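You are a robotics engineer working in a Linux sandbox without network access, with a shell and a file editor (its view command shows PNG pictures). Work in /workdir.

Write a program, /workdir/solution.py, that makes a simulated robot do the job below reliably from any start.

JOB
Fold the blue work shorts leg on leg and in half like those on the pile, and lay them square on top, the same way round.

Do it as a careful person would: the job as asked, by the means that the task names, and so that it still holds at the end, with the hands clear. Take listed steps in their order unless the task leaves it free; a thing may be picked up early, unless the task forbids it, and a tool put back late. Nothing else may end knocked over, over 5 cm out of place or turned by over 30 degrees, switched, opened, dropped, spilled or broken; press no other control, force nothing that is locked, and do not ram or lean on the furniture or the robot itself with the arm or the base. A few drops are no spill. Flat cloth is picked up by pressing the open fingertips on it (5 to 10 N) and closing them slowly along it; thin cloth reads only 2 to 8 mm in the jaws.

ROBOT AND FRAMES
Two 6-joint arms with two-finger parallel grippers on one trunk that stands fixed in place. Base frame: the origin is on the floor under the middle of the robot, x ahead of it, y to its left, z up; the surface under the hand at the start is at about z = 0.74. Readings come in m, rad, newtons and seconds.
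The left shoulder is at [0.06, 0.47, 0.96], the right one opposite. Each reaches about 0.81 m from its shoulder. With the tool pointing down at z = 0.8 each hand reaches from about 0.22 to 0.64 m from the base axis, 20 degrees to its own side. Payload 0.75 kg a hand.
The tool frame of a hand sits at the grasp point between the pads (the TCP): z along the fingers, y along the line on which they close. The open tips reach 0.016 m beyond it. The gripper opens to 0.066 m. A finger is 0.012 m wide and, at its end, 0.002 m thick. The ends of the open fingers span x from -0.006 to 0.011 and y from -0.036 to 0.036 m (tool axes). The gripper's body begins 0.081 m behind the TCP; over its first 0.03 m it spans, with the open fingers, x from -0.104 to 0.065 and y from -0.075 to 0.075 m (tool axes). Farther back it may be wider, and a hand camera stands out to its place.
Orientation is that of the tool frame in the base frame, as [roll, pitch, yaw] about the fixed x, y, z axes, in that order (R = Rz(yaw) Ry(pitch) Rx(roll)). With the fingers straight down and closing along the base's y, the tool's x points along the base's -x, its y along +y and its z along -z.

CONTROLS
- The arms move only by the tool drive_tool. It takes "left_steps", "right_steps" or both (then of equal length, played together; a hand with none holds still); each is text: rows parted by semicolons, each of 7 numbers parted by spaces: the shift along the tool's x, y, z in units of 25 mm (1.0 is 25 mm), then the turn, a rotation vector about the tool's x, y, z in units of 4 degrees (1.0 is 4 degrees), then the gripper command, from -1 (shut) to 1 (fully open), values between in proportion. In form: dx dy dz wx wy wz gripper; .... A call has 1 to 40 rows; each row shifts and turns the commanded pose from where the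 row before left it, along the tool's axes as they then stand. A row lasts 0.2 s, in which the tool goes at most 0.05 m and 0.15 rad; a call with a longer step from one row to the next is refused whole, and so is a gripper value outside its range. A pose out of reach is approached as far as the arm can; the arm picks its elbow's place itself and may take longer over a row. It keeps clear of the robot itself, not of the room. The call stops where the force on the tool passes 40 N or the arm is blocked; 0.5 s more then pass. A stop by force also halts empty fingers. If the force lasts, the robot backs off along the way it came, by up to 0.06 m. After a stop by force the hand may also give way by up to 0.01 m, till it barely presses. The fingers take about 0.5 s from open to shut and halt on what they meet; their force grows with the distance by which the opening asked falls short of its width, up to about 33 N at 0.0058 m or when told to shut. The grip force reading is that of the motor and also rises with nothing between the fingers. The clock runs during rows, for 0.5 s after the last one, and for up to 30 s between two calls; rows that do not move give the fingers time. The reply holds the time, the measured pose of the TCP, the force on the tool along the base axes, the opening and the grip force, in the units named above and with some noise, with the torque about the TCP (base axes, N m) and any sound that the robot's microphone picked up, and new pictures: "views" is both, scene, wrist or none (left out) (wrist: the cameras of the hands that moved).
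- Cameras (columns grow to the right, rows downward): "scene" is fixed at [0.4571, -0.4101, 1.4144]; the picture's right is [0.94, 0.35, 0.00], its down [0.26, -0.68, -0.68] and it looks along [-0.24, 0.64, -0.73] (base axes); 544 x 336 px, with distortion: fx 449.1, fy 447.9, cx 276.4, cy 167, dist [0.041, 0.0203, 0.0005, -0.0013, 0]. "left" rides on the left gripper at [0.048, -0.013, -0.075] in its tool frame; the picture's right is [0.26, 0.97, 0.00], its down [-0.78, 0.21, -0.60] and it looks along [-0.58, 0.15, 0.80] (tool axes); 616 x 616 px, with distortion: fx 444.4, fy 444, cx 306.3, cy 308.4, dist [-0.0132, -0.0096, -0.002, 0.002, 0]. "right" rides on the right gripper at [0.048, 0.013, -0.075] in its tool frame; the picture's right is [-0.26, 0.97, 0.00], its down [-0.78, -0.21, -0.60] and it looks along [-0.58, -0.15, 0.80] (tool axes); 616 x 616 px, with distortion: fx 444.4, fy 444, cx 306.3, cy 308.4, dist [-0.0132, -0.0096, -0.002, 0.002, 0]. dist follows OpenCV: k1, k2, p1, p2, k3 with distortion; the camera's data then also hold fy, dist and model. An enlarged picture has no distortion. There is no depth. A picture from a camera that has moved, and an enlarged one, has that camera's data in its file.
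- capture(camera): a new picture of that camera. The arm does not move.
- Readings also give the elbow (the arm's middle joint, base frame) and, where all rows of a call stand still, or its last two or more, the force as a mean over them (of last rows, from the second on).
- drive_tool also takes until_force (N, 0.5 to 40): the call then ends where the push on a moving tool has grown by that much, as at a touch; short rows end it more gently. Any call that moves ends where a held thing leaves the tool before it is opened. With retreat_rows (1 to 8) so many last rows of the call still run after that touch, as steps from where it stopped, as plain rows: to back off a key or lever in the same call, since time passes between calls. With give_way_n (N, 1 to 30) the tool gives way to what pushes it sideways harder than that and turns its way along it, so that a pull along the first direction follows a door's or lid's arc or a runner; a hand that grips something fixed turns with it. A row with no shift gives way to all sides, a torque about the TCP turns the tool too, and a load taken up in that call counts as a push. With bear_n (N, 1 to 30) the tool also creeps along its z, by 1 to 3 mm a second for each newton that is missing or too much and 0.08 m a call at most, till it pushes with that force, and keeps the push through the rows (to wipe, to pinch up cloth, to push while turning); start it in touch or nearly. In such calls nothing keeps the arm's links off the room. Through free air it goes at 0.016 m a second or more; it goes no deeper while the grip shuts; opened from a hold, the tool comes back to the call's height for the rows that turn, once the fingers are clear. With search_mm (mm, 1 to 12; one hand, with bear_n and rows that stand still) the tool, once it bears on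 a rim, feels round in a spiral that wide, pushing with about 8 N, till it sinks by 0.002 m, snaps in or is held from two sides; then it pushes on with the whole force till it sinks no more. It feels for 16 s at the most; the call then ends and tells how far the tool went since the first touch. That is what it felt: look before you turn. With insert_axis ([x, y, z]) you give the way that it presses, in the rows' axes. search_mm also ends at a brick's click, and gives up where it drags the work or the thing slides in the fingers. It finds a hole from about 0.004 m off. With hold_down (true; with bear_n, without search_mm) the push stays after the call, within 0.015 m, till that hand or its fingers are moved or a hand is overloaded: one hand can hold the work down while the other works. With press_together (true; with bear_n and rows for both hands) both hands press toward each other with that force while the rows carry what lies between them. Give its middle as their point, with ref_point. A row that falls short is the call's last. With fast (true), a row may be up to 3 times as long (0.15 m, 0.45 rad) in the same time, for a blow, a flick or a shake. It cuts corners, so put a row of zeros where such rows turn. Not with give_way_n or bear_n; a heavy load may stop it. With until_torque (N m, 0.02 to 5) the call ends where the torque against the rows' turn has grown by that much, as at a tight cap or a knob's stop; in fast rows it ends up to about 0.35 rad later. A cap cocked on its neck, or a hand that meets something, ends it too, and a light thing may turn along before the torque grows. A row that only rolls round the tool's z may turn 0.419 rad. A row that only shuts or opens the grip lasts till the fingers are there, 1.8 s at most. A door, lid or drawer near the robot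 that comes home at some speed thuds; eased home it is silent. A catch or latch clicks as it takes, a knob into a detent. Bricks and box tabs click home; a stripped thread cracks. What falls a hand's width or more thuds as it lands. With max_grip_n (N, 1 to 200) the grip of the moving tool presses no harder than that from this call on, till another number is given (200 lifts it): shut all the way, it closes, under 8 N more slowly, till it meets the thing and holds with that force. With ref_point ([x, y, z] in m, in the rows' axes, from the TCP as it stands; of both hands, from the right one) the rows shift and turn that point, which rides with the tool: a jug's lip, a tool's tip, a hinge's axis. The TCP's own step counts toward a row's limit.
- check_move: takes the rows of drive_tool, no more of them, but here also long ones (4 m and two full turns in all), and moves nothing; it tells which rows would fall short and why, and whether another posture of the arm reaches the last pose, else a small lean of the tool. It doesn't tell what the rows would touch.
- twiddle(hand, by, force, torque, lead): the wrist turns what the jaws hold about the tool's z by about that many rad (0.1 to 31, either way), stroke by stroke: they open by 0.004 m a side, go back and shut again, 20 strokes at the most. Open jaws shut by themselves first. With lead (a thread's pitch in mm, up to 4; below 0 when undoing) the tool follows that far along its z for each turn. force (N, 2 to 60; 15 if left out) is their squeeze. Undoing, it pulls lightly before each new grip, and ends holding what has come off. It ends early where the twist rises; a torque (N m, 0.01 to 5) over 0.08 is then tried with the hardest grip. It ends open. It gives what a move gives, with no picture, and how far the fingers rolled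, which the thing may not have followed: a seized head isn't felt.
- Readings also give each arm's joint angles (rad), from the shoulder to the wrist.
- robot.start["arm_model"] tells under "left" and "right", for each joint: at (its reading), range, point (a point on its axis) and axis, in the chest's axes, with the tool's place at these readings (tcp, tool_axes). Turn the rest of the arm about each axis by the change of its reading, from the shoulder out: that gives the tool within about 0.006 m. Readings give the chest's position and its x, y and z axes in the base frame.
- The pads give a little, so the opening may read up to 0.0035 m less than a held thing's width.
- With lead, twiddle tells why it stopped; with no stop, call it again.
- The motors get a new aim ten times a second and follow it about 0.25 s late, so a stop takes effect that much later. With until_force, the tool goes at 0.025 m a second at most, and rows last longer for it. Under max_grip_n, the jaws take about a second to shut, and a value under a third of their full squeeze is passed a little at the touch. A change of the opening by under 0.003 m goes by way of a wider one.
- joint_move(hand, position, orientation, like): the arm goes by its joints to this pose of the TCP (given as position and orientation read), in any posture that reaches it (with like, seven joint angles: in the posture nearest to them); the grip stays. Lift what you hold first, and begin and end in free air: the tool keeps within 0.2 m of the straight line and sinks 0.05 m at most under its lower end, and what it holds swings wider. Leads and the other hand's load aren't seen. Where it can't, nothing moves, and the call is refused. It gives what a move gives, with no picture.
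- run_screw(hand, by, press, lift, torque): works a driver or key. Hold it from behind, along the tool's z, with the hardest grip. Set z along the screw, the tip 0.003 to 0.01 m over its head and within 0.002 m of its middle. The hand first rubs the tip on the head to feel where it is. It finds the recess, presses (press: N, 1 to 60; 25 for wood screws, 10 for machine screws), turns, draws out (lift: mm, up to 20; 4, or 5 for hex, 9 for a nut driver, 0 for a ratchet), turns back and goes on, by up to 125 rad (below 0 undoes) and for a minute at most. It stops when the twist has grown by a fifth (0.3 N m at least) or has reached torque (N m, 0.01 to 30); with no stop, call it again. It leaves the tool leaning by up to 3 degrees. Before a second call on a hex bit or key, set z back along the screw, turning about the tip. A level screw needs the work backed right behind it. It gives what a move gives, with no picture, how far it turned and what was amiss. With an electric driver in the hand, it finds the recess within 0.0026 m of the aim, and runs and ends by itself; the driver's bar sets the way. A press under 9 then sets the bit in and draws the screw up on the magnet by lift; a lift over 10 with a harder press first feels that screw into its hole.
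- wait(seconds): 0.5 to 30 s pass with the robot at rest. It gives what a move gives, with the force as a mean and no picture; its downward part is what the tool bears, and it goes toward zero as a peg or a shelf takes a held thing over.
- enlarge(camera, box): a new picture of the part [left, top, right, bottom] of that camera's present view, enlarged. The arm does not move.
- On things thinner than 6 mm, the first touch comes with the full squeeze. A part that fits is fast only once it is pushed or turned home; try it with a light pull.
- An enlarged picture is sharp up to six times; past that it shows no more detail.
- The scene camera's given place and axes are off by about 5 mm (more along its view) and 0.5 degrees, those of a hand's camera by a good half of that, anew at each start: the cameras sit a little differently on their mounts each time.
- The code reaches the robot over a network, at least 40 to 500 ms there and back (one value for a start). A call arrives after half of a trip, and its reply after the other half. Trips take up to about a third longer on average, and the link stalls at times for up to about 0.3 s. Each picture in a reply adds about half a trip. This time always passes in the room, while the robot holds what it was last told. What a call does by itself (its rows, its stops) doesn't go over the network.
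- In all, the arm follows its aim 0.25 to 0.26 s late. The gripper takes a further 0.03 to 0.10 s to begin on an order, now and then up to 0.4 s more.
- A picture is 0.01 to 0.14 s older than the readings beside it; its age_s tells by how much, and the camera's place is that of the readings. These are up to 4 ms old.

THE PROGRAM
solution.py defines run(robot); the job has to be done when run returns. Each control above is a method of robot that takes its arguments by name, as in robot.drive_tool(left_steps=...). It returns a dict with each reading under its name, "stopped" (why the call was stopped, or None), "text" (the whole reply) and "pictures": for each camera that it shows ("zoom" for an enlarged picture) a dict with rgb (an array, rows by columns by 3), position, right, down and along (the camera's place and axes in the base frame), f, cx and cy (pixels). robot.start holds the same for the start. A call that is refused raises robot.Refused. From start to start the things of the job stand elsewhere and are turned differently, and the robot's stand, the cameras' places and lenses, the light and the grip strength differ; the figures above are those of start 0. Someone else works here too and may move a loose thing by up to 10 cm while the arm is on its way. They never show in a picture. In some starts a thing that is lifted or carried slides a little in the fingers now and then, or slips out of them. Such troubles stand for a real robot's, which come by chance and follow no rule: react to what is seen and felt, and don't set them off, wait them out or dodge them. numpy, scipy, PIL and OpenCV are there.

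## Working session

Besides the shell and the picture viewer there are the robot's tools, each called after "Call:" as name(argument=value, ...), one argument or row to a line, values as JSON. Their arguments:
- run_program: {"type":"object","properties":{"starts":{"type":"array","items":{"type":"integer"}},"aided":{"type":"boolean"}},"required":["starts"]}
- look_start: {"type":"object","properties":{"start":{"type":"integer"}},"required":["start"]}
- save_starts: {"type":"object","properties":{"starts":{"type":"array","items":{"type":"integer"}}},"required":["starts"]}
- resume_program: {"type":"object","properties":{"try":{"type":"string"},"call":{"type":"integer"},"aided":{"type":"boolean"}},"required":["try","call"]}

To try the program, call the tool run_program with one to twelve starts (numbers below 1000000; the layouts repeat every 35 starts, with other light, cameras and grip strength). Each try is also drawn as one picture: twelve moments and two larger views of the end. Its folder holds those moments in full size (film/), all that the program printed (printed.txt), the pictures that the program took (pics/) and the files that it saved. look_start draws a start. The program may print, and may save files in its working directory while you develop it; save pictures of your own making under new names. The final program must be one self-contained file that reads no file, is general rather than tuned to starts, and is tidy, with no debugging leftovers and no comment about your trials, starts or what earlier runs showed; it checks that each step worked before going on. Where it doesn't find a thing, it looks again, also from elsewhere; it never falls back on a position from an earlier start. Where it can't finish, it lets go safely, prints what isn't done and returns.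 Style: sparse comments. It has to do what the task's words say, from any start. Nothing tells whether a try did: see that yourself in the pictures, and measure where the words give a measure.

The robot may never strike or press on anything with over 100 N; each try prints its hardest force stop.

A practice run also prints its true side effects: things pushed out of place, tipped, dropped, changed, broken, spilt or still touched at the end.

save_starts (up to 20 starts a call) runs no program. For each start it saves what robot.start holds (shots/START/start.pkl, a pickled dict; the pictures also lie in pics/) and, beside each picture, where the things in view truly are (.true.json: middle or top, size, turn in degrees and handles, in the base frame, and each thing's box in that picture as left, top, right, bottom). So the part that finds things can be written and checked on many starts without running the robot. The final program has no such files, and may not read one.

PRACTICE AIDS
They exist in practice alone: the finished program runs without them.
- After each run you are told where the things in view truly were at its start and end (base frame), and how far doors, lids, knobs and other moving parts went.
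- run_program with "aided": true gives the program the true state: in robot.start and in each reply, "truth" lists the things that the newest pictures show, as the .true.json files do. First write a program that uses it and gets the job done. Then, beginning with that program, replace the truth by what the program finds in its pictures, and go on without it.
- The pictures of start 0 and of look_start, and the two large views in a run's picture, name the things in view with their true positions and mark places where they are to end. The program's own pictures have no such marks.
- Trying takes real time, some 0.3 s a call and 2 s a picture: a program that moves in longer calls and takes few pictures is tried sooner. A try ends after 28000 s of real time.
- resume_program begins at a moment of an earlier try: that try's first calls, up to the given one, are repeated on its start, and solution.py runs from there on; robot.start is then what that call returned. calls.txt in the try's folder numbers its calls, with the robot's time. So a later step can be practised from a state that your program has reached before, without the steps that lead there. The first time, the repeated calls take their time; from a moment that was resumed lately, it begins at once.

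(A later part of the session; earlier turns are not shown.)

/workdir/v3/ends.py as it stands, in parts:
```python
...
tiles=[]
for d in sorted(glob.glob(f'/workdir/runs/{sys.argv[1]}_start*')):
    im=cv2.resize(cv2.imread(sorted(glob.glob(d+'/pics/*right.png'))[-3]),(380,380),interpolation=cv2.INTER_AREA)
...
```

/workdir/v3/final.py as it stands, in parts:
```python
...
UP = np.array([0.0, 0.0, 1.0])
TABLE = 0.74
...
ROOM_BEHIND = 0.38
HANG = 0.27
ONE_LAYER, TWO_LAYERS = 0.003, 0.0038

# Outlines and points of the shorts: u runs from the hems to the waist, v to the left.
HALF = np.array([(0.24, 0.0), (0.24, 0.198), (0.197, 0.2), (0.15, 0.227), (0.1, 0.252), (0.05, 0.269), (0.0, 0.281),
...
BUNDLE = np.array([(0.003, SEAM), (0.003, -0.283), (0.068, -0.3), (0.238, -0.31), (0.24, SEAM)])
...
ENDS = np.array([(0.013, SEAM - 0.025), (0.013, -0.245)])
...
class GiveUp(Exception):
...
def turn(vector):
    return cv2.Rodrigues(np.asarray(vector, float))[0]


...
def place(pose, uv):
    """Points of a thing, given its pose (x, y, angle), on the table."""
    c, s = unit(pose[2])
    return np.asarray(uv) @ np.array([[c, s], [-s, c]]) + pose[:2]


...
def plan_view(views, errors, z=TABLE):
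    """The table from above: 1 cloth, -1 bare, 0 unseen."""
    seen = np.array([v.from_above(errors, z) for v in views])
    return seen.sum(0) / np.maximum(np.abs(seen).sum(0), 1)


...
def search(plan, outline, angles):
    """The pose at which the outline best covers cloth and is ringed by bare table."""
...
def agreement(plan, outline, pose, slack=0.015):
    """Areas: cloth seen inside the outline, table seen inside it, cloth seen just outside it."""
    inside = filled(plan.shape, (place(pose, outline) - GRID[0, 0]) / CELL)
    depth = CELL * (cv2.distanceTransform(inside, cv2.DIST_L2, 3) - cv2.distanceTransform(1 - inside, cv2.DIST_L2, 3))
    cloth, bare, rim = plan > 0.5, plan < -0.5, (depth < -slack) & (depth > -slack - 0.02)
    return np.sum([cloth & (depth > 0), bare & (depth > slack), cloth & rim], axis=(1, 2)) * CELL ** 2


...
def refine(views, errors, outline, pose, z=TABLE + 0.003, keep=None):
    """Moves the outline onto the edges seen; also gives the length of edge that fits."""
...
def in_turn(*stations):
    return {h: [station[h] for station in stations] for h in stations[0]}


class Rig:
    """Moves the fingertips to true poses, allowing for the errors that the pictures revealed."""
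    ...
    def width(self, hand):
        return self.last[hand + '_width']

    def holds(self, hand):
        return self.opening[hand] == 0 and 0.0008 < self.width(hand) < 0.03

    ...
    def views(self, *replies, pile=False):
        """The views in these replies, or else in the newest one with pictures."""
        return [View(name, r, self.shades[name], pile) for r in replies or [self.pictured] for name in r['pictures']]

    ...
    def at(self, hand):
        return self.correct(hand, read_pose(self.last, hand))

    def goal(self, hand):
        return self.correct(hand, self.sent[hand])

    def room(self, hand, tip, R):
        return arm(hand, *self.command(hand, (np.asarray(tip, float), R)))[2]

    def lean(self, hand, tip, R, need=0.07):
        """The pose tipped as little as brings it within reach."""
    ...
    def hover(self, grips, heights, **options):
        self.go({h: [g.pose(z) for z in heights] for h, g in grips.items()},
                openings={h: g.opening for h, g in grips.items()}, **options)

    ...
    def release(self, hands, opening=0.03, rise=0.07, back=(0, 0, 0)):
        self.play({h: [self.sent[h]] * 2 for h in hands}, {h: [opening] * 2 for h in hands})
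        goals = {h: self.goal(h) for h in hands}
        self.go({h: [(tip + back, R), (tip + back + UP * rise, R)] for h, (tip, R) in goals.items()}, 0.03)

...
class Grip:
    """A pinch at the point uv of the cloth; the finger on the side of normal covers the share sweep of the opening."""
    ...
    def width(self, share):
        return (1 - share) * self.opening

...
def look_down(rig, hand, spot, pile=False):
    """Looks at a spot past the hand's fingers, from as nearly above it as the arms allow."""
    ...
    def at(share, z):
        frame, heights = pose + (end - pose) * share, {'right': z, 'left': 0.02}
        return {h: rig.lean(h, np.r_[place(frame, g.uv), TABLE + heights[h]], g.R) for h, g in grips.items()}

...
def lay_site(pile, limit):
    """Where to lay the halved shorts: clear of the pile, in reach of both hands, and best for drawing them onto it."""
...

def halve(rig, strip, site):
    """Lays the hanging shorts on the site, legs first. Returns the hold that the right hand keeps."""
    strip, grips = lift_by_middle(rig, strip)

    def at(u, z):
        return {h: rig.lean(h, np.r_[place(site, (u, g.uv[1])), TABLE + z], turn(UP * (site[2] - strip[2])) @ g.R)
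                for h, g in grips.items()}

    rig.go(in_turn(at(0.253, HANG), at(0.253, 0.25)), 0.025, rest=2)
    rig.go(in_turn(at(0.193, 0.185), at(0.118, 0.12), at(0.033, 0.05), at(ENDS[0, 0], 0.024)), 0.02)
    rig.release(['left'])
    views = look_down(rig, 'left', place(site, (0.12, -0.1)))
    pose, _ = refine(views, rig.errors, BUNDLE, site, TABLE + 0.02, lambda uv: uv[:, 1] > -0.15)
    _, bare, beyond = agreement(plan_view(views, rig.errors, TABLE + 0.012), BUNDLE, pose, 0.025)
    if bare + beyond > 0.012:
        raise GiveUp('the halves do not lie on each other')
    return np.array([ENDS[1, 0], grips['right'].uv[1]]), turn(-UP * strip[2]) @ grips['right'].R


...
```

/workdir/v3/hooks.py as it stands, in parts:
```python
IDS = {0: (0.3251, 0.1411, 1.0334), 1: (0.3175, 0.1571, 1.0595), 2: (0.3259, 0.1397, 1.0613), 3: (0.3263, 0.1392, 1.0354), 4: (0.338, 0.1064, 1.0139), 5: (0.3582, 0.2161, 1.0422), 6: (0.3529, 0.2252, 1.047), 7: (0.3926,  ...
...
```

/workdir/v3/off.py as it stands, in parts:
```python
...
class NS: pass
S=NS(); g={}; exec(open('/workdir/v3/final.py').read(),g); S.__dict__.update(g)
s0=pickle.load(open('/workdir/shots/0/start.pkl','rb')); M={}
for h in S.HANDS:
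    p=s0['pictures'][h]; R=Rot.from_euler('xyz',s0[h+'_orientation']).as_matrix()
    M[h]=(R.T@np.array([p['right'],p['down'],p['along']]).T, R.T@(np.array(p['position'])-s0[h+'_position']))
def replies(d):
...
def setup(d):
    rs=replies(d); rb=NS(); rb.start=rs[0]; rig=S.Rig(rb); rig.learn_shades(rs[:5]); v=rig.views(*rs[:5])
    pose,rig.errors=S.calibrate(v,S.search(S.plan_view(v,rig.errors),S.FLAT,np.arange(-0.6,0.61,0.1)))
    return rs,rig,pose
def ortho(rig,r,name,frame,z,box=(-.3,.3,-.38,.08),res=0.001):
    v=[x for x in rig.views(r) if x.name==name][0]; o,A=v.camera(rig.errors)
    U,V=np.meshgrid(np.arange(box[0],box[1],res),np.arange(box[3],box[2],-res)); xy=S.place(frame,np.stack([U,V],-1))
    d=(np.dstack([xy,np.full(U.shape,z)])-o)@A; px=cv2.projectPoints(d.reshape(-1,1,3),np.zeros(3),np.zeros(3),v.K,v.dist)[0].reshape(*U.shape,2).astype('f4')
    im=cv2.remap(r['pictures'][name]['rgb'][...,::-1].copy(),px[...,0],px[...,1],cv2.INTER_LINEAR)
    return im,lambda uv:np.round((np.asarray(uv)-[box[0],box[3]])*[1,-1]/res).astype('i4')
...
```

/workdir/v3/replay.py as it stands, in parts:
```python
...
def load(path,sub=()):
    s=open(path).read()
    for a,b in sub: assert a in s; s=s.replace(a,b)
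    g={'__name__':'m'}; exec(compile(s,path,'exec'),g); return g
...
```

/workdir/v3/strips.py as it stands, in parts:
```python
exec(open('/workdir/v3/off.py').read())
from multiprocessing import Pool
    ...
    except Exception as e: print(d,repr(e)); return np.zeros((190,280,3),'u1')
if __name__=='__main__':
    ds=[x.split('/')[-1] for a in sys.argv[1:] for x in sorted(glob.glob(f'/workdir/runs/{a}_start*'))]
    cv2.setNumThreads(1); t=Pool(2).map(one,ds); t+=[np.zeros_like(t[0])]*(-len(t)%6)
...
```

View /workdir/pics/m.png

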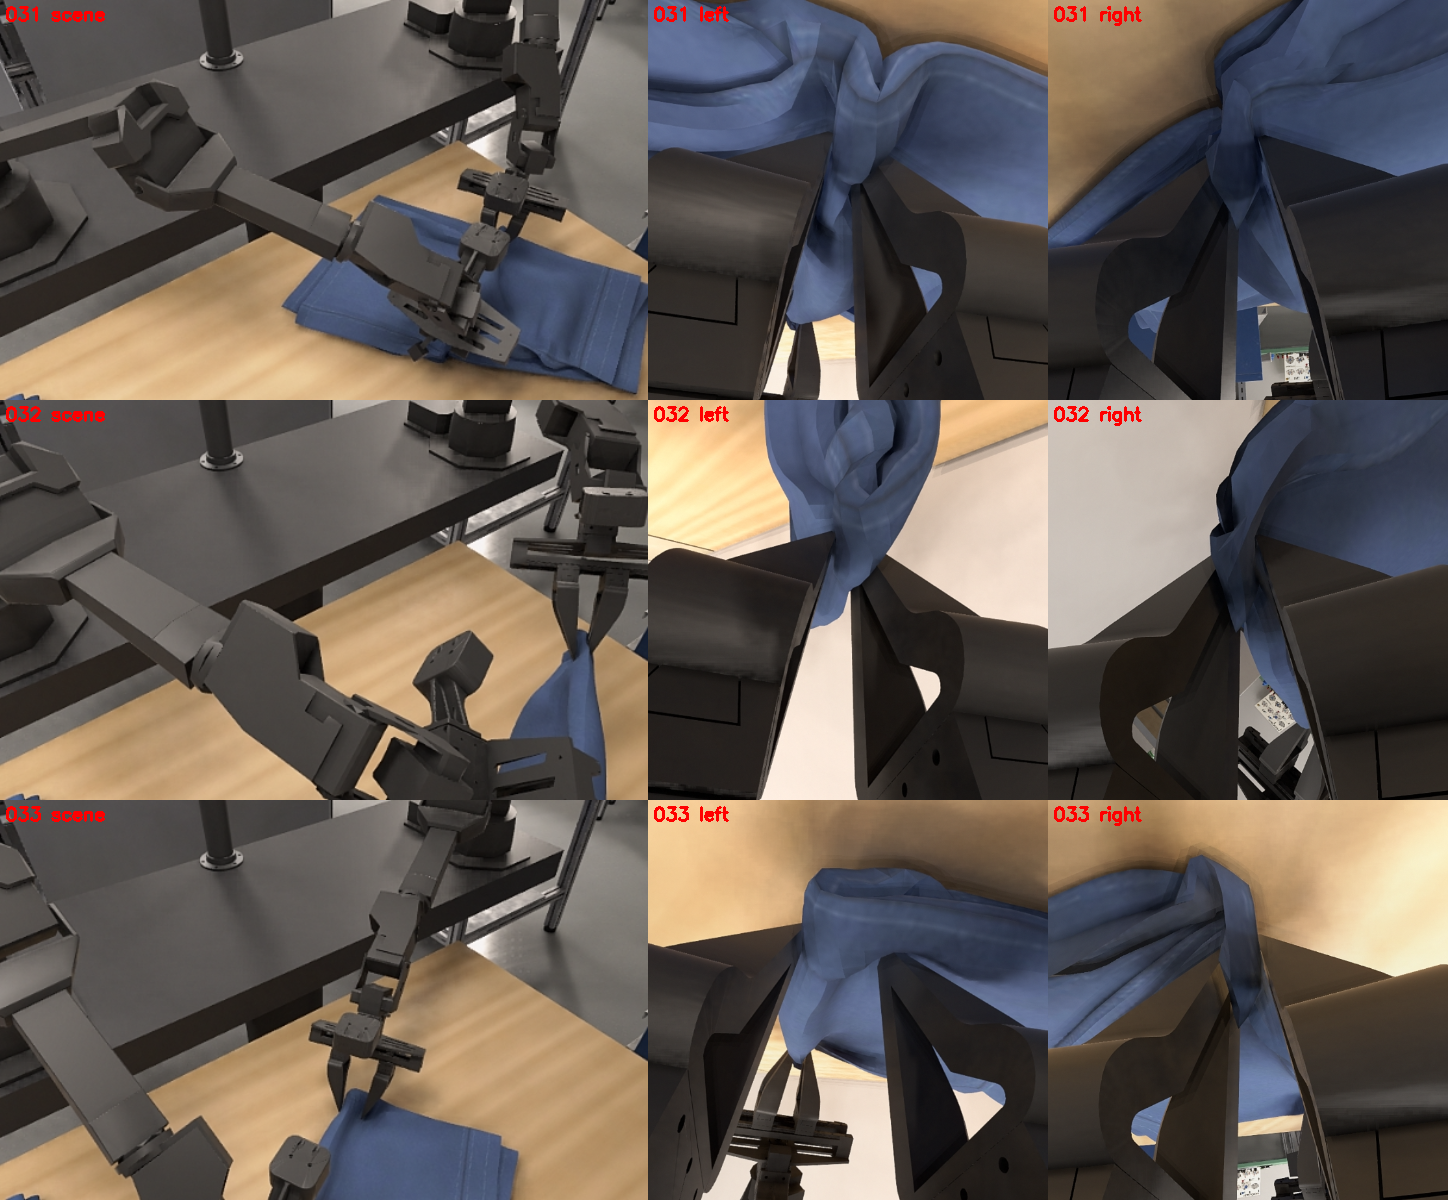

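```bash
cd /workdir; cat runs/033_start27/calls.txt | tail -14; cat > solution.py <<'E'
def run(robot):
    print(robot.start['time_s'])
    for c in ('scene', 'left'):
        robot.capture(camera=c)
E
```

```text
29 72.1 s drive_tool
30 73.3 s drive_tool
31 75.0 s drive_tool
32 78.8 s drive_tool
33 79.8 s drive_tool
34 90.8 s drive_tool
35 92.8 s drive_tool
36 95.4 s drive_tool
37 99.0 s drive_tool
38 103.8 s drive_tool
39 105.8 s drive_tool
40 105.9 s capture
41 106.1 s capture
42 106.3 s capture
```

Call:
resume_program(
  try="030_start27",
  call=41,
)

```text
start 27: the program ran to its end; ended at 110 s after 2 calls; force stops 0; side effects: work shorts is still touched; picture: runs/034_start27/film.png
truly, at the start (base frame, m): blue work shorts middle [0.468, -0.11, 0.743]
truly, at the end (base frame, m): blue work shorts middle [0.536, -0.168, 0.752]; folded work shorts middle [0.386, -0.667, 0.748], turned -91.0 degrees; folded work shorts middle [0.405, -0.664, 0.764], turned -88.0 degrees
109.7
```

```bash
cd /workdir; cp sol_028.py solution.py; d=$(ls -d runs/03*_start27 | tail -1); echo $d; python3 - $d <<'E'
import glob,cv2,numpy as np,sys
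d=sys.argv[1]; r=lambda f,w:cv2.resize(cv2.imread(f),(w,480))
cv2.imwrite('pics/m.png',np.vstack([np.hstack([r('runs/030_start27/film/08_113s.png',780),r('runs/030_start27/pics/056_left.png',480)]),np.hstack([r(sorted(glob.glob(d+'/pics/*scene.png'))[-1],780),r(sorted(glob.glob(d+'/pics/*left.png'))[-1],480)])]))
E
```

```text
runs/034_start27
```

View /workdir/pics/m.png

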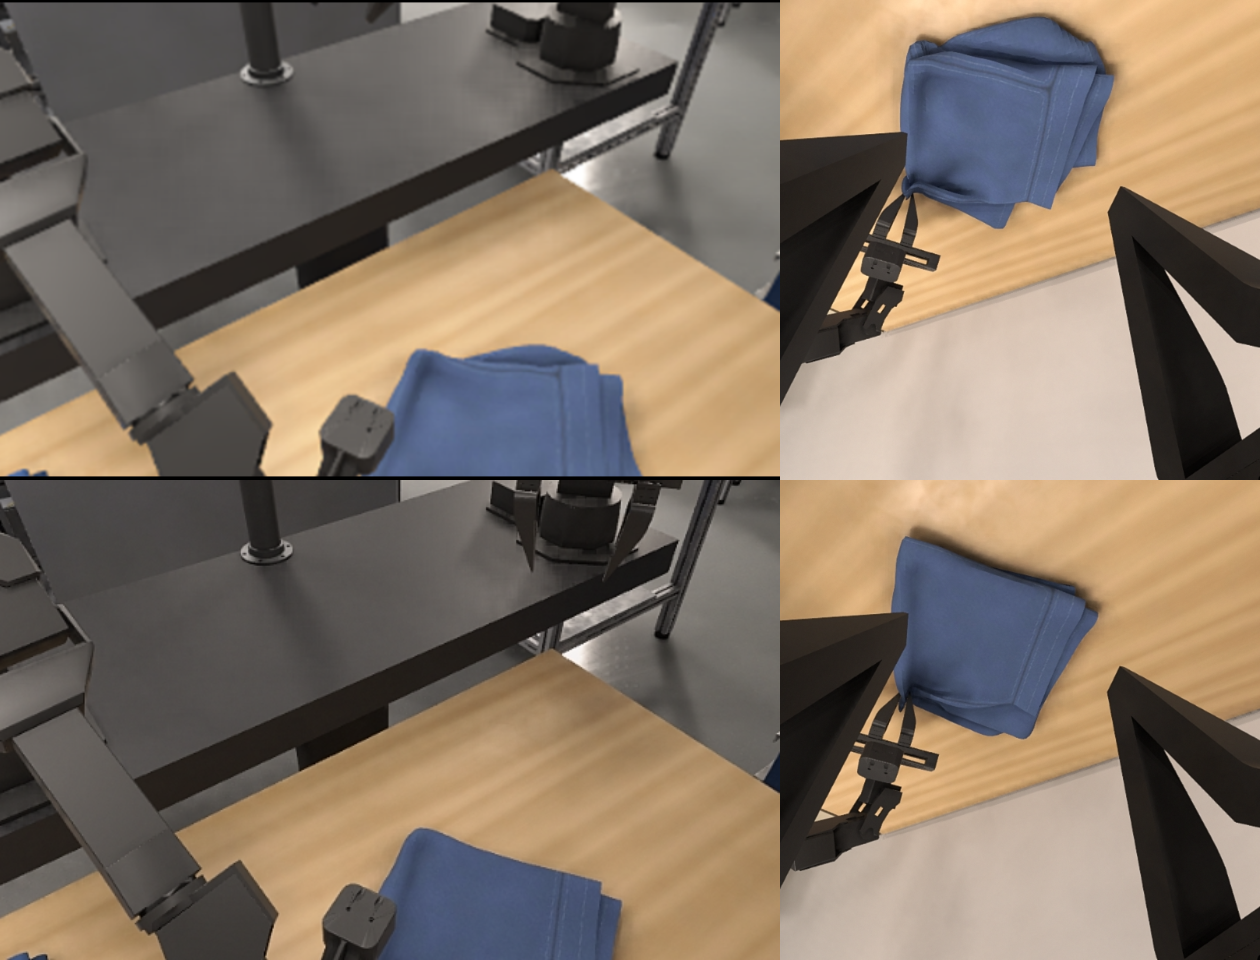

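```bash
cd /workdir; python3 - <<'E'
import pickle,glob,numpy as np
rel=[];pin=[]
for d in sorted(glob.glob('runs/0[12][0-9]_*/log.pkl')):
    if int(d[5:8])<18: continue
    try: calls,keep=pickle.load(open(d,'rb'))
    except Exception: continue
    for i in range(1,len(calls)):
        tag,r=calls[i]; dt=r['time_s']-calls[i-1][1]['time_s']
        x=(round(dt,1),d[5:-8],i+1,{h:(r.get(h+'_width'),r.get(h+'_force',[0]*3)[2]) for h in ('left','right')},r['stopped'])
        if tag=='release': rel.append(x)
        if tag=='pinch': pin.append(x)
for n,a in (('release',rel),('pinch',pin)):
    a.sort(key=lambda x:-x[0]); print(n,len(a),np.percentile([x[0] for x in a],[50,90,99]))
    for x in a[:6]: print('  ',x)
E
grep -h "closed {'left'" runs/026*/log.txt | cut -c1-170; for d in runs/028_* runs/029_* runs/030_*; do awk -v d=$d 'NR>1{dt=$2-p; if(dt>6.4) printf "%s call %d %.1f\n",d,$1,dt} {p=$2}' $d/calls.txt; done | head -40
```

```text
release 728 [1.5 1.9 6.7]
   (7.4, '018_start11', 38, {'left': (0.0305, 0.8), 'right': (0.0299, 0.2)}, None)
   (6.9, '020_start712', 38, {'left': (0.0301, -0.2), 'right': (0.0064, -0.9)}, None)
   (6.9, '026_start754', 37, {'left': (0.0304, -0.4), 'right': (0.0061, -0.2)}, None)
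   (6.8, '018_start31', 38, {'left': (0.0297, -0.7), 'right': (0.0305, 0.5)}, None)
   (6.8, '019_start10', 47, {'left': (0.0661, -2.8), 'right': (0.0305, 0.6)}, None)
   (6.8, '020_start714', 45, {'left': (0.0658, 0.2), 'right': (0.0306, 0.5)}, None)
pinch 846 [1.9   3.65  9.955]
   (13.5, '025_start30', 41, {'left': (0.0073, 16.5), 'right': (0.0081, 1.7)}, None)
   (12.9, '024_start33', 39, {'left': (0.0072, 1.6), 'right': (0.0085, 14.0)}, None)
   (12.0, '019_start9', 36, {'left': (0.0081, 11.3), 'right': (0.0091, 12.7)}, None)
   (11.6, '024_start25', 47, {'left': (0.0079, 12.1), 'right': (0.0075, 9.8)}, None)
   (10.4, '018_start20', 52, {'left': (0.0079, 13.7), 'right': (0.0072, 11.1)}, None)
   (10.4, '018_start9', 33, {'left': (0.0102, 14.6), 'right': (0.0066, 11.6)}, None)
   closed {'left': ([2.0, -3.0, 4.0], 11.5, 0.0073), 'right': ([1.0, 4.0, 3.0], 10.4, 0.0075)}
   closed {'left': ([-2.0, -3.0, 4.0], 13.7, 0.0077), 'right': ([-1.0, 4.0, 2.0], 13.1, 0.0102)}
   closed {'left': ([4.0, -2.0, 3.0], 10.4, 0.0118), 'right': ([-1.0, 4.0, 0.0], 10.2, 0.0072)}
   closed {'left': ([2.0, -3.0, 4.0], 15.1, 0.0085), 'right': ([1.0, 4.0, 2.0], 12.1, 0.0085)}
   closed {'left': ([4.0, -1.0, 3.0], 10.5, 0.0063), 'right': ([0.0, 5.0, 1.0], 11.6, 0.008)}
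   closed {'left': ([-2.0, -3.0, 2.0], 12.4, 0.0087), 'right': ([-3.0, 4.0, 0.0], 14.2, 0.0083)}
   closed {'left': ([2.0, -2.0, 2.0], 14.4, 0.0127), 'right': ([0.0, 5.0, 1.0], 8.5, 0.0089)}
   closed {'left': ([-0.0, -3.0, 2.0], 13.5, 0.0071), 'right': ([0.0, 4.0, -2.0], 10.9, 0.0068)}
   closed {'left': ([4.0, -1.0, 4.0], 11.3, 0.0079), 'right': ([1.0, 4.0, 2.0], 8.8, 0.0078)}
   closed {'left': ([2.0, -2.0, 2.0], 13.2, 0.009), 'right': ([1.0, 5.0, 2.0], 10.9, 0.0078)}
   closed {'left': ([1.0, -1.0, 2.0], 9.5, 0.0115), 'right': ([1.0, 5.0, 0.0], 11.7, 0.0064)}
   closed {'left': ([2.0, -1.0, 3.0], 11.4, 0.0073), 'right': ([1.0, 5.0, 1.0], 12.3, 0.0083)}
runs/028_start759 call 18 6.4
runs/028_start759 call 32 8.8
runs/028_start759 call 42 6.7
runs/028_start760 call 18 6.7
runs/028_start761 call 18 6.6
runs/028_start761 call 32 9.9
runs/028_start761 call 42 7.7
runs/028_start763 call 34 6.8
runs/028_start764 call 34 7.1
runs/028_start765 call 18 6.7
runs/028_start765 call 34 7.3
runs/028_start767 call 18 6.5
runs/028_start767 call 32 9.2
runs/028_start768 call 18 6.8
runs/028_start768 call 34 7.3
runs/028_start769 call 18 6.6
runs/028_start769 call 32 10.6
runs/028_start770 call 18 6.4
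runs/028_start770 call 34 12.1
runs/029_start1 call 36 7.5
runs/029_start10 call 29 6.5
runs/029_start10 call 43 8.9
runs/029_start12 call 34 7.0
runs/029_start18 call 18 6.5
runs/029_start18 call 32 9.6
runs/029_start23 call 31 6.4
runs/029_start23 call 45 8.8
runs/029_start5 call 33 8.9
runs/030_start1 call 18 6.6
runs/030_start1 call 34 7.3
runs/030_start10 call 18 6.5
runs/030_start10 call 32 8.4
runs/030_start12 call 37 6.8
runs/030_start18 call 18 6.5
runs/030_start18 call 34 8.4
runs/030_start20 call 18 6.9
runs/030_start20 call 37 6.7
runs/030_start27 call 34 7.0
runs/030_start27 call 39 6.7
runs/030_start33 call 32 9.7
```

```bash
cd /workdir; cat > v3/seen.py <<'E'
exec(open('/workdir/v3/off.py').read())
from multiprocessing import Pool
def one(d):
    try:
        rs,rig,flat=setup(d)
        i=[i for i,r in enumerate(rs) if set(r['pictures'])=={'left'}][0]
        v=rig.views(rs[i-2],pile=True); plan=S.plan_view(v,rig.errors,S.PILE_EDGE)
        pile,_=S.refine(v,rig.errors,S.PILE,S.search(plan,S.PILE,np.arange(-.8,.81,.1)),S.PILE_EDGE)
        site=S.lay_site(pile,flat[0]+.38); v=rig.views(rs[i])
        pose,_=S.refine(v,rig.errors,S.BUNDLE,site,S.TABLE+.02,lambda uv:uv[:,1]>-.15); plan=S.plan_view(v,rig.errors,S.TABLE+.012)
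        print(d,pose-site,S.agreement(plan,S.BUNDLE,pose,.025)*1e4,S.agreement(plan,S.BUNDLE,pose,.015)*1e4,flush=True)
        im,f=ortho(rig,rs[i],'left',site,0.755,(-.12,.44,-.35,.06),0.002); cv2.polylines(im,[f(S.BUNDLE)],True,(0,0,255))
        im=cv2.convertScaleAbs(im,alpha=1.6,beta=-40); cv2.putText(im,d.replace('_start',':'),(3,14),0,0.5,(0,0,255),1)
        return im[:200,:230]
    except Exception as e: print(d,repr(e)); return np.zeros((200,230,3),'u1')
if __name__=='__main__':
    ds=[x.split('/')[-1] for a in sys.argv[1:] for x in sorted(glob.glob(f'/workdir/runs/{a}_start*'))]
    cv2.setNumThreads(1); t=Pool(2).map(one,ds); t+=[np.zeros_like(t[0])]*(-len(t)%7)
    cv2.imwrite('/workdir/pics/m.png',np.vstack([np.hstack(t[i:i+7]) for i in range(0,len(t),7)]))
E
OMP_NUM_THREADS=1 python3 v3/seen.py 028 029 030 | sort
```

```text
028_start759 [-0.021 -0.003  0.027] [576.75   0.     0.  ] [576.75   0.     0.  ]
028_start760 [-0.019  0.001  0.039] [635.5    0.     0.25] [635.5    0.5    1.25]
028_start761 [-0.022 -0.003  0.067] [637.75   0.     0.  ] [637.75   1.5    0.  ]
028_start762 [-0.013 -0.007  0.099] [635.25   6.5    0.  ] [635.25  12.     1.75]
028_start763 [-0.018 -0.006  0.058] [622.25   0.     0.  ] [622.25   0.25   0.  ]
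028_start764 [-0.022 -0.012  0.065] [623.5   0.    0. ] [623.5   0.    0. ]
028_start765 [-0.021 -0.008  0.066] [607.   0.   0.] [607.   0.   0.]
028_start766 [-0.011 -0.002 -0.   ] [610.   0.   0.] [610.     0.25   0.75]
028_start767 [-0.024 -0.011  0.1  ] [630.25   0.     0.  ] [630.25   0.25   0.  ]
028_start768 [-0.014 -0.006  0.064] [634.25   0.     0.  ] [634.25   2.5    0.  ]
028_start769 [-0.024 -0.015  0.098] [637.25   0.     0.  ] [637.25   0.25   0.  ]
028_start770 [-0.021 -0.004  0.07 ] [629.   0.   0.] [629.     0.25   3.25]
029_start1 [-0.02   0.016 -0.017] [623.5   0.    0. ] [623.5    2.     0.25]
029_start10 [-0.019  0.021 -0.042] [596.25   0.     0.  ] [596.25   2.25   0.  ]
029_start12 [-0.015  0.004  0.007] [591.75   0.     0.  ] [591.75   0.75   0.  ]
029_start18 [-0.02  -0.008  0.129] [638.5    0.75   4.5 ] [638.5    4.75  15.25]
029_start23 [-0.008  0.013  0.003] [609.   0.   0.] [609.     5.     1.25]
029_start5 [-0.023 -0.015  0.083] [598.5   0.    0. ] [598.5   0.    0. ]
030_start1 [-0.02  -0.003  0.063] [638.5   0.    0. ] [638.5   0.    0. ]
030_start10 [-0.016  0.006  0.024] [594.25   0.     0.  ] [594.25   0.75   0.  ]
030_start12 [-0.015 -0.012  0.072] [609.   0.   0.] [609.     0.5    0.25]
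030_start18 [-0.007 -0.003  0.076] [638.25   0.25   0.  ] [638.25   5.     2.5 ]
030_start20 [-0.025  0.001  0.082] [607.25   0.     0.  ] [607.25   0.     0.25]
030_start27 [-0.017  0.005  0.151] [601.    24.    10.25] [601.    38.    24.75]
030_start33 [-0.013  0.018 -0.052] [611.75   0.     0.  ] [611.75   3.25   0.5 ]
030_start4 [-0.02  -0.014  0.075] [603.75   0.     0.  ] [603.75   0.5    0.  ]
```

View /workdir/pics/m.png

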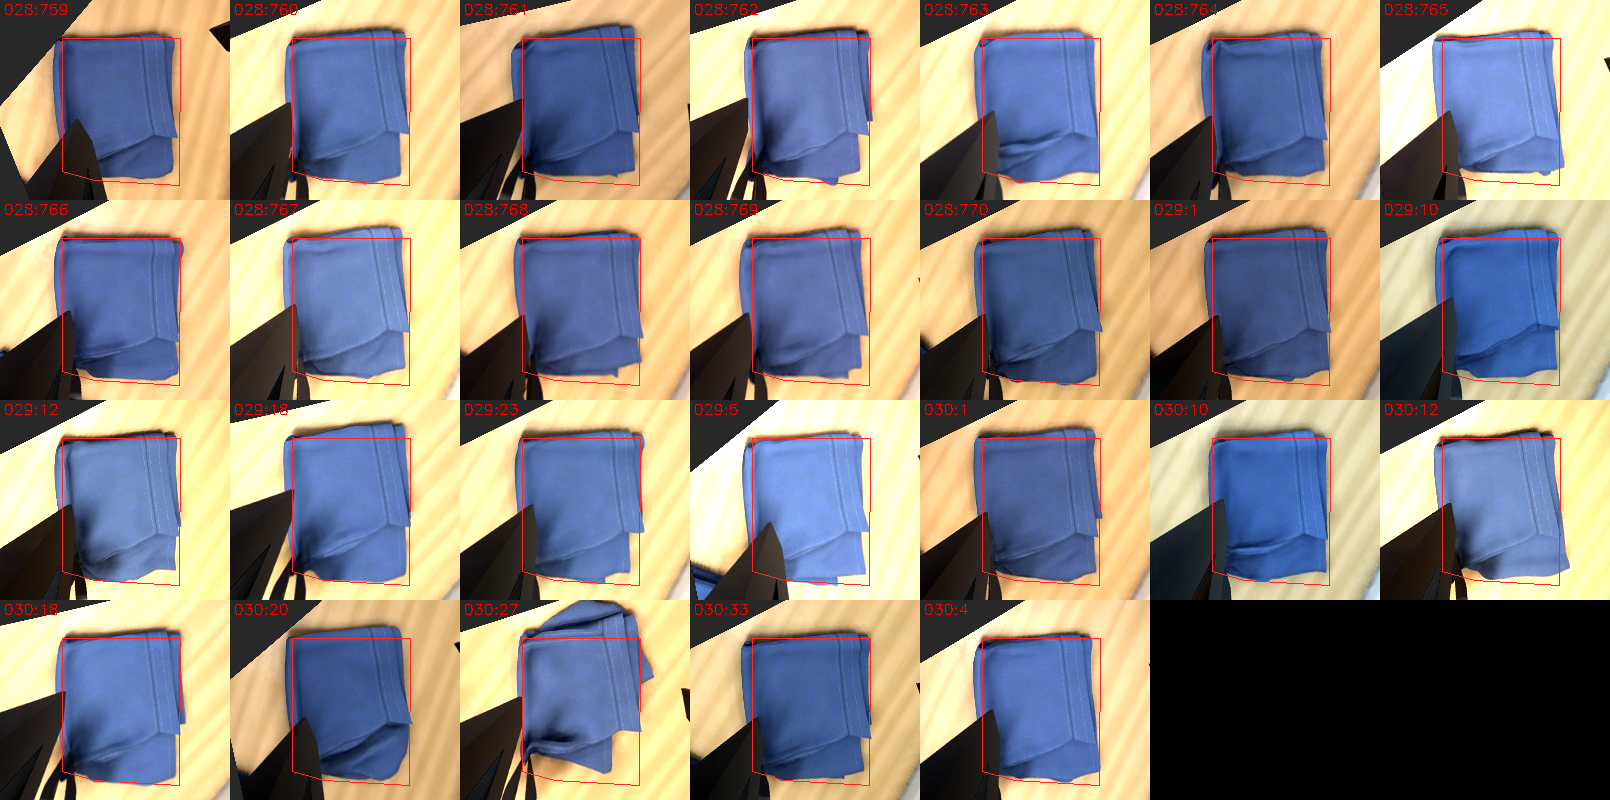

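```bash
cd /workdir; for s in 753 739 742 757; do echo == $s; grep -E " (lift_by_middle|halve) " runs/026_start$s/log.txt | tail -6 | cut -c1-150; done
python3 - <<'E'
import numpy as np
exec(open('/workdir/v3/off.py').read())
rb=NS(); rb.start=s0; rig=S.Rig(rb)
strip=np.array([.41,.162,.427])
gr={h:S.Grip(rig,h,strip,(S.CREASE,v),(1,0),.066,15,.5,tilt=.3) for h,v in zip(S.HANDS,S.ENDS[:,1])}
for site in ((.37,-.12,.7),(.4,-.08,.5),(.43,.06,.2),(.4,-.02,.4)):
  site=np.array(site)
  for z in (.25,.27,.3,.32):
    o=[]
    for h,g in gr.items():
        for tip,R in ((g.tip+S.UP*z,g.R),(np.r_[S.place(site,(.253,g.uv[1])),S.TABLE+z],S.turn(S.UP*(site[2]-strip[2]))@g.R)):
            t,Q=rig.lean(h,tip,R); o+=[h[0],round(np.degrees(np.arccos(-Q[2,2]))),round(float(rig.room(h,t,Q)),3)]
    print(site,z,*o)
E
```

```text
== 753
#36 [93.3] lift_by_middle l p=[0.424 0.112 0.993] e=[ -3.  -5. -17.] tilt=16 F=[3.6, -5.5, -5.6] w=0.0081
#36 [93.3] lift_by_middle r p=[ 0.506 -0.053  0.988] e=[-12.  13. -22.] tilt=31 F=[-3.5, 5.7, -4.9] w=0.0085
#37 [96.9] halve l p=[0.588 0.011 0.991] e=[-1. -2.  1.] tilt=43 F=[-8.1, 5.6, -3.5] w=0.007
#37 [96.9] halve r p=[ 0.709 -0.128  0.994] e=[-12.  16.   4.] tilt=64 F=[-8.9, 1.5, -0.3] w=0.0074
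#38 [101.8] halve l p=[ 0.414 -0.14   0.772] e=[8. 2. 8.] tilt=35 F=[-1.6, 5.4, 2.5] w=0.007
#38 [101.8] halve r p=[ 0.53  -0.283  0.756] e=[-8. 16. -8.] tilt=24 F=[8.8, 7.9, -1.2] w=0.0075
== 739
#38 [103.8] lift_by_middle l p=[0.42  0.128 0.994] e=[ -3.  -5. -16.] tilt=16 F=[2.3, -6.5, -4.3] w=0.0069
#38 [103.8] lift_by_middle r p=[ 0.493 -0.043  0.989] e=[-12.  12. -21.] tilt=33 F=[-2.5, 5.9, -4.6] w=0.0068
#39 [107.6] halve l p=[0.611 0.017 0.99 ] e=[-7. -5.  0.] tilt=48 F=[-6.7, 1.9, -2.3] w=0.0067
#39 [107.6] halve r p=[ 0.688 -0.152  0.994] e=[-11.  15.   4.] tilt=56 F=[-14.4, 1.6, -3.2] w=0.0065
#40 [112.5] halve l p=[ 0.401 -0.076  0.775] e=[ 4. -4. 11.] tilt=19 F=[3.2, -5.3, 1.8] w=0.0067
#40 [112.5] halve r p=[ 0.472 -0.248  0.76 ] e=[-6. 13. -4.] tilt=27 F=[5.0, 7.6, -0.7] w=0.0067
== 742
#36 [87.3] lift_by_middle l p=[0.428 0.119 0.993] e=[ -3.  -4. -17.] tilt=16 F=[2.9, -6.0, -5.3] w=0.0106
#36 [87.3] lift_by_middle r p=[ 0.503 -0.049  0.987] e=[-13.  14. -23.] tilt=28 F=[-3.4, 6.4, -5.1] w=0.0068
#37 [90.9] halve l p=[0.646 0.048 0.995] e=[-7. -9.  5.] tilt=53 F=[-2.0, -2.0, 0.5] w=0.0087
#37 [90.9] halve r p=[ 0.704 -0.128  0.993] e=[-10.  11.   3.] tilt=58 F=[-13.9, -0.3, -2.6] w=0.0067
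#38 [95.6] halve l p=[ 0.425 -0.021  0.771] e=[ 1. -7.  7.] tilt=18 F=[6.2, -9.4, 0.7] w=0.0066
#38 [95.6] halve r p=[ 0.477 -0.201  0.758] e=[-8.  9. -6.] tilt=20 F=[6.8, 9.8, -2.1] w=0.0064
== 757
#36 [98.1] lift_by_middle l p=[0.423 0.123 0.992] e=[ -3.  -5. -18.] tilt=16 F=[2.8, -6.7, -4.6] w=0.0112
#36 [98.1] lift_by_middle r p=[ 0.5   -0.047  0.986] e=[-12.  12. -24.] tilt=28 F=[-3.1, 4.3, -5.7] w=0.0063
#37 [102.0] halve l p=[0.634 0.    0.99 ] e=[-8. -6. -0.] tilt=57 F=[-8.2, 2.9, -2.9] w=0.0101
#37 [102.0] halve r p=[ 0.728 -0.158  0.989] e=[-12.  16.  -1.] tilt=61 F=[-12.6, 1.5, -0.7] w=0.0063
#38 [107.0] halve l p=[ 0.435 -0.111  0.775] e=[ 4. -3. 11.] tilt=30 F=[3.9, -4.2, 1.1] w=0.0081
#38 [107.0] halve r p=[ 0.522 -0.275  0.757] e=[-7. 13. -7.] tilt=20 F=[7.2, 8.3, -0.2] w=0.0063
[ 0.37 -0.12  0.7 ] 0.25 l 17 0.392 l 43 0.074 r 30 0.079 r 62 0.071
[ 0.37 -0.12  0.7 ] 0.27 l 17 0.353 l 45 0.071 r 31 0.073 r 65 0.084
[ 0.37 -0.12  0.7 ] 0.3 l 17 0.291 l 48 0.074 r 33 0.07 r 68 0.084
[ 0.37 -0.12  0.7 ] 0.32 l 17 0.247 l 51 0.089 r 36 0.082 r 70 0.076
[ 0.4  -0.08  0.5 ] 0.25 l 17 0.392 l 57 0.082 r 30 0.079 r 64 0.072
[ 0.4  -0.08  0.5 ] 0.27 l 17 0.353 l 59 0.08 r 31 0.073 r 67 0.085
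[ 0.4  -0.08  0.5 ] 0.3 l 17 0.291 l 63 0.082 r 33 0.07 r 70 0.084
[ 0.4  -0.08  0.5 ] 0.32 l 17 0.247 l 64 0.075 r 36 0.082 r 72 0.076
[0.43 0.06 0.2 ] 0.25 l 17 0.392 l 59 0.087 r 30 0.079 r 66 0.083
[0.43 0.06 0.2 ] 0.27 l 17 0.353 l 61 0.085 r 31 0.073 r 68 0.08
[0.43 0.06 0.2 ] 0.3 l 17 0.291 l 64 0.086 r 33 0.07 r 71 0.08
[0.43 0.06 0.2 ] 0.32 l 17 0.247 l 66 0.079 r 36 0.082 r 73 0.072
[ 0.4  -0.02  0.4 ] 0.25 l 17 0.392 l 53 0.086 r 30 0.079 r 65 0.084
[ 0.4  -0.02  0.4 ] 0.27 l 17 0.353 l 55 0.084 r 31 0.073 r 67 0.082
[ 0.4  -0.02  0.4 ] 0.3 l 17 0.291 l 58 0.086 r 33 0.07 r 70 0.081
[ 0.4  -0.02  0.4 ] 0.32 l 17 0.247 l 60 0.079 r 36 0.082 r 71 0.073
```

```bash
cd /workdir; python3 - <<'E'
s=open('v3/final.py').read()
def rep(a,b):
    global s
    assert s.count(a)==1,a; s=s.replace(a,b)
rep("HANG = 0.27\n","HANG = 0.3\n")
rep("ONE_LAYER, TWO_LAYERS = 0.003, 0.0038\n","ONE_LAYER, TWO_LAYERS = 0.003, 0.0038\nUNTIDY, SPOILT = 0.0018, 0.012\n")
a=s.index("    rig.go(in_turn(at(0.253, HANG)"); b=s.index("        raise GiveUp('the halves do not lie")
s=s[:a]+'''    def lay():
        rig.go(in_turn(at(0.253, HANG), at(0.253, 0.25)), 0.025, rest=2)
        rig.go(in_turn(*descent), 0.02)
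        rig.release(['left'])
        return misfit_of_halves(rig, site)

    descent = [at(0.193, 0.185), at(0.118, 0.12), at(0.033, 0.05), at(ENDS[0, 0], 0.024)]
    amiss = lay()
    if amiss > UNTIDY and rig.holds('right'):
        # Hanging once more lets the halves fall straight.
        again = {'left': Grip(rig, 'left', site, ENDS[0], (-1, 0), 0.06, 12, tilt=0.3)}
        rig.hover(again, (0.1, 0.035))
        if rig.pinch(again, 0.02):
            rig.go(in_turn(*descent[::-1]), 0.025)
            amiss = lay()
        else:
            rig.release(['left'])
    if amiss > SPOILT:
'''+s[b:]
rep('''def halve(rig, strip, site):
''','''def misfit_of_halves(rig, site):
    views = look_down(rig, 'left', place(site, (0.12, -0.1)))
    pose, _ = refine(views, rig.errors, BUNDLE, site, TABLE + 0.02, lambda uv: uv[:, 1] > -0.15)
    _, bare, beyond = agreement(plan_view(views, rig.errors, TABLE + 0.012), BUNDLE, pose, 0.025)
    return bare + beyond


def halve(rig, strip, site):
''')
open('v3/final.py','w').write(s)
E
sed -n '/^def misfit_of_halves/,/^# Onto/p' v3/final.py
head -1 v2/var.py > v3/hooks.py; cat >> v3/hooks.py <<'E'
TESTS = {27: 0.09, 26: 0.06, 18: 0.12, 34: 0.09, 3: 0.06, 10: 'redo', 24: 'redo', 12: 0.12}
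_run, _go, _pinch, _mis = run, Rig.go, Rig.pinch, misfit_of_halves
def run(robot):
    import sys
    p = np.array(robot.start['left_position']); n = min(IDS, key=lambda i: np.linalg.norm(p - IDS[i]))
    t = [TESTS.get(n)]; print(n, t)
    if t[0] == 'redo': globals()['UNTIDY'] = -1
    def go(self, ways, step=0.045, openings=None, rest=0, holding=(), **o):
        if rest == 2 and isinstance(t[0], float):
            d = UP * (0.03 + t[0]); t[0] = None
            ways = {h: [(self.goal(h)[0] - d, self.goal(h)[1]), (w[0][0] - d, w[0][1])] for h, w in ways.items()}
        return _go(self, ways, step, openings, rest, holding, **o)
    def pinch(self, grips, lift):
        r = _pinch(self, grips, lift); print(sys._getframe(1).f_code.co_name, r, {h: self.width(h) for h in grips}); return r
    def mis(rig, site):
        r = _mis(rig, site); print('misfit', r * 1e4); return r
    Rig.go, Rig.pinch = go, pinch; globals()['misfit_of_halves'] = mis
    _run(robot)
E
cat v3/final.py v3/hooks.py > solution.py; python3 -c "import ast;ast.parse(open('/workdir/solution.py').read())"
```

```text
def misfit_of_halves(rig, site):
    views = look_down(rig, 'left', place(site, (0.12, -0.1)))
    pose, _ = refine(views, rig.errors, BUNDLE, site, TABLE + 0.02, lambda uv: uv[:, 1] > -0.15)
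    _, bare, beyond = agreement(plan_view(views, rig.errors, TABLE + 0.012), BUNDLE, pose, 0.025)
    return bare + beyond


def halve(rig, strip, site):
    """Lays the hanging shorts on the site, legs first. Returns the hold that the right hand keeps."""
    strip, grips = lift_by_middle(rig, strip)

    def at(u, z):
        return {h: rig.lean(h, np.r_[place(site, (u, g.uv[1])), TABLE + z], turn(UP * (site[2] - strip[2])) @ g.R)
                for h, g in grips.items()}

    def lay():
        rig.go(in_turn(at(0.253, HANG), at(0.253, 0.25)), 0.025, rest=2)
        rig.go(in_turn(*descent), 0.02)
        rig.release(['left'])
        return misfit_of_halves(rig, site)

    descent = [at(0.193, 0.185), at(0.118, 0.12), at(0.033, 0.05), at(ENDS[0, 0], 0.024)]
    amiss = lay()
    if amiss > UNTIDY and rig.holds('right'):
        # Hanging once more lets the halves fall straight.
        again = {'left': Grip(rig, 'left', site, ENDS[0], (-1, 0), 0.06, 12, tilt=0.3)}
        rig.hover(again, (0.1, 0.035))
        if rig.pinch(again, 0.02):
            rig.go(in_turn(*descent[::-1]), 0.025)
            amiss = lay()
        else:
            rig.release(['left'])
    if amiss > SPOILT:
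        raise GiveUp('the halves do not lie on each other')
    return np.array([ENDS[1, 0], grips['right'].uv[1]]), turn(-UP * strip[2]) @ grips['right'].R


# Onto the pile
```

Call:
run_program(
  starts=[27,26,18,34,3,12,10,24],
  aided=true,
)

```text
start 27: the program ran to its end; ended at 126 s after 48 calls; force stops 0; side effects: none; picture: runs/035_start27/film.png
truly, at the start (base frame, m): blue work shorts middle [0.468, -0.11, 0.743]
truly, at the end (base frame, m): blue work shorts middle [0.393, -0.647, 0.783]; folded work shorts middle [0.405, -0.664, 0.764], turned -88.0 degrees; folded work shorts middle [0.386, -0.667, 0.748], turned -91.0 degrees
27 [0.09]
shift True {'right': 0.0026, 'left': 0.0021}
take_hem True {'right': 0.0023}
lift_by_middle True {'left': 0.0067, 'right': 0.0051}
misfit 8.25
Done: the folded shorts lie on the pile, 1.3 cm off and turned by 5 degrees.

start 26: the program ran to its end; ended at 123 s after 48 calls; force stops 0; side effects: none; picture: runs/035_start26/film.png
truly, at the start (base frame, m): blue work shorts middle [0.418, -0.11, 0.743]
truly, at the end (base frame, m): blue work shorts middle [0.379, -0.665, 0.782]; folded work shorts middle [0.384, -0.674, 0.764], turned -112.0 degrees; folded work shorts middle [0.379, -0.656, 0.748], turned -114.0 degrees
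26 [0.06]
shift True {'right': 0.0026, 'left': 0.0027}
take_hem True {'right': 0.0023}
lift_by_middle True {'left': 0.0093, 'right': 0.0077}
misfit 13.000000000000002
Done: the folded shorts lie on the pile, 0.7 cm off and turned by 2 degrees.

start 18: the program ran to its end; ended at 141 s after 48 calls; force stops 0; side effects: none; picture: runs/035_start18/film.png
truly, at the start (base frame, m): blue work shorts middle [0.418, -0.06, 0.743]
truly, at the end (base frame, m): blue work shorts middle [0.455, -0.624, 0.783]; folded work shorts middle [0.459, -0.628, 0.764], turned -103.0 degrees; folded work shorts middle [0.446, -0.616, 0.748], turned -106.0 degrees
18 [0.12]
shift True {'right': 0.0036, 'left': 0.0025}
take_hem True {'right': 0.0019}
lift_by_middle True {'left': 0.0071, 'right': 0.0066}
misfit 0.0
Done: the folded shorts lie on the pile, 0.8 cm off and turned by 2 degrees.

start 34: the program ran to its end; ended at 192 s after 69 calls; force stops 0; side effects: none; picture: runs/035_start34/film.png
truly, at the start (base frame, m): blue work shorts middle [0.418, -0.06, 0.743]; folded work shorts middle [0.375, -0.577, 0.764], turned -96.0 degrees; folded work shorts middle [0.357, -0.57, 0.748], turned -99.0 degrees
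truly, at the end (base frame, m): blue work shorts middle [0.369, -0.56, 0.783]; folded work shorts middle [0.375, -0.578, 0.764], turned -96.0 degrees; folded work shorts middle [0.357, -0.57, 0.748], turned -99.0 degrees
34 [0.09]
shift False {'right': 0.004, 'left': 0.0004}
shift True {'right': 0.003, 'left': 0.0019}
take_hem True {'right': 0.0023}
lift_by_middle True {'left': 0.0112, 'right': 0.008}
misfit 19.0
halve True {'left': 0.0038}
misfit 0.0
Done: the folded shorts lie on the pile, 0.6 cm off and turned by 6 degrees.

start 3: the program ran to its end; ended at 125 s after 48 calls; force stops 0; side effects: none; picture: runs/035_start3/film.png
truly, at the start (base frame, m): blue work shorts middle [0.418, -0.01, 0.743]
truly, at the end (base frame, m): blue work shorts middle [0.446, -0.521, 0.783]; folded work shorts middle [0.447, -0.527, 0.764], turned -103.0 degrees; folded work shorts middle [0.435, -0.515, 0.748], turned -106.0 degrees
3 [0.06]
shift True {'right': 0.0029, 'left': 0.0024}
take_hem True {'right': 0.0018}
lift_by_middle True {'left': 0.008, 'right': 0.0084}
misfit 3.5
Done: the folded shorts lie on the pile, 0.9 cm off and turned by 2 degrees.

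start 12: the program ran to its end; ended at 125 s after 50 calls; force stops 0; side effects: none; picture: runs/035_start12/film.png
truly, at the start (base frame, m): blue work shorts middle [0.468, 0.04, 0.743]
truly, at the end (base frame, m): blue work shorts middle [0.441, -0.511, 0.783]; folded work shorts middle [0.447, -0.525, 0.764], turned -88.0 degrees; folded work shorts middle [0.428, -0.527, 0.748], turned -91.0 degrees
12 [0.12]
shift True {'right': 0.003, 'left': 0.0026}
take_hem True {'right': 0.0018}
lift_by_middle True {'left': 0.0072, 'right': 0.0064}
misfit 14.500000000000002
Done: the folded shorts lie on the pile, 0.1 cm off and turned by 0 degrees.

start 10: the program ran to its end; ended at 185 s after 69 calls; force stops 0; side effects: none; picture: runs/035_start10/film.png
truly, at the start (base frame, m): blue work shorts middle [0.418, -0.01, 0.743]
truly, at the end (base frame, m): blue work shorts middle [0.415, -0.549, 0.782]; folded work shorts middle [0.419, -0.563, 0.764], turned -78.0 degrees; folded work shorts middle [0.402, -0.56, 0.748], turned -80.0 degrees
10 ['redo']
shift False {'right': 0.0028, 'left': 0.0001}
shift True {'right': 0.0034, 'left': 0.0025}
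take_hem True {'right': 0.0017}
lift_by_middle True {'left': 0.0077, 'right': 0.0071}
misfit 0.0
halve True {'left': 0.0081}
misfit 0.0
Done: the folded shorts lie on the pile, 0.8 cm off and turned by 0 degrees.

start 24: the program ran to its end; ended at 166 s after 60 calls; force stops 0; side effects: none; picture: runs/035_start24/film.png
truly, at the start (base frame, m): blue work shorts middle [0.418, 0.09, 0.743]; folded work shorts middle [0.441, -0.443, 0.764], turned -107.0 degrees; folded work shorts middle [0.432, -0.428, 0.748], turned -110.0 degrees
truly, at the end (base frame, m): blue work shorts middle [0.441, -0.438, 0.782]; folded work shorts middle [0.441, -0.443, 0.764], turned -107.0 degrees; folded work shorts middle [0.432, -0.428, 0.748], turned -110.0 degrees
24 ['redo']
shift True {'right': 0.002, 'left': 0.0022}
take_hem True {'right': 0.0018}
lift_by_middle True {'left': 0.0091, 'right': 0.0045}
misfit 0.0
halve True {'left': 0.0075}
misfit 0.0
Done: the folded shorts lie on the pile, 0.3 cm off and turned by 1 degrees.
```

```bash
cd /workdir; cp sol_028.py solution.py; cat > v3/relay.py <<'E'
exec(open('/workdir/v3/off.py').read())
rows=[]
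for d in sorted(glob.glob(f'/workdir/runs/{sys.argv[1]}_start*')):
    rs=replies(d.split('/')[-1]); L=[r['pictures']['left']['rgb'] for r in rs if set(r['pictures'])=={'left'}]
    t=[L[0],L[1] if len(L)>2 else 0*L[0],rs[-3]['pictures'].get('right',{'rgb':0*L[0]})['rgb']]
    im=np.hstack([cv2.resize(x[:480,60:540,::-1],(260,260),interpolation=cv2.INTER_AREA) for x in t]); cv2.putText(im,d.split('start')[1],(5,20),0,0.7,(0,0,255),2); rows.append(im)
rows+=[0*rows[0]]*(len(rows)%2)
cv2.imwrite('/workdir/pics/m.png',np.vstack([np.hstack(rows[i:i+2]) for i in range(0,len(rows),2)]))
E
r=$(ls -d runs/*_start24 | tail -1 | cut -c6-8); echo $r; python3 v3/relay.py $r
```

```text
035
```

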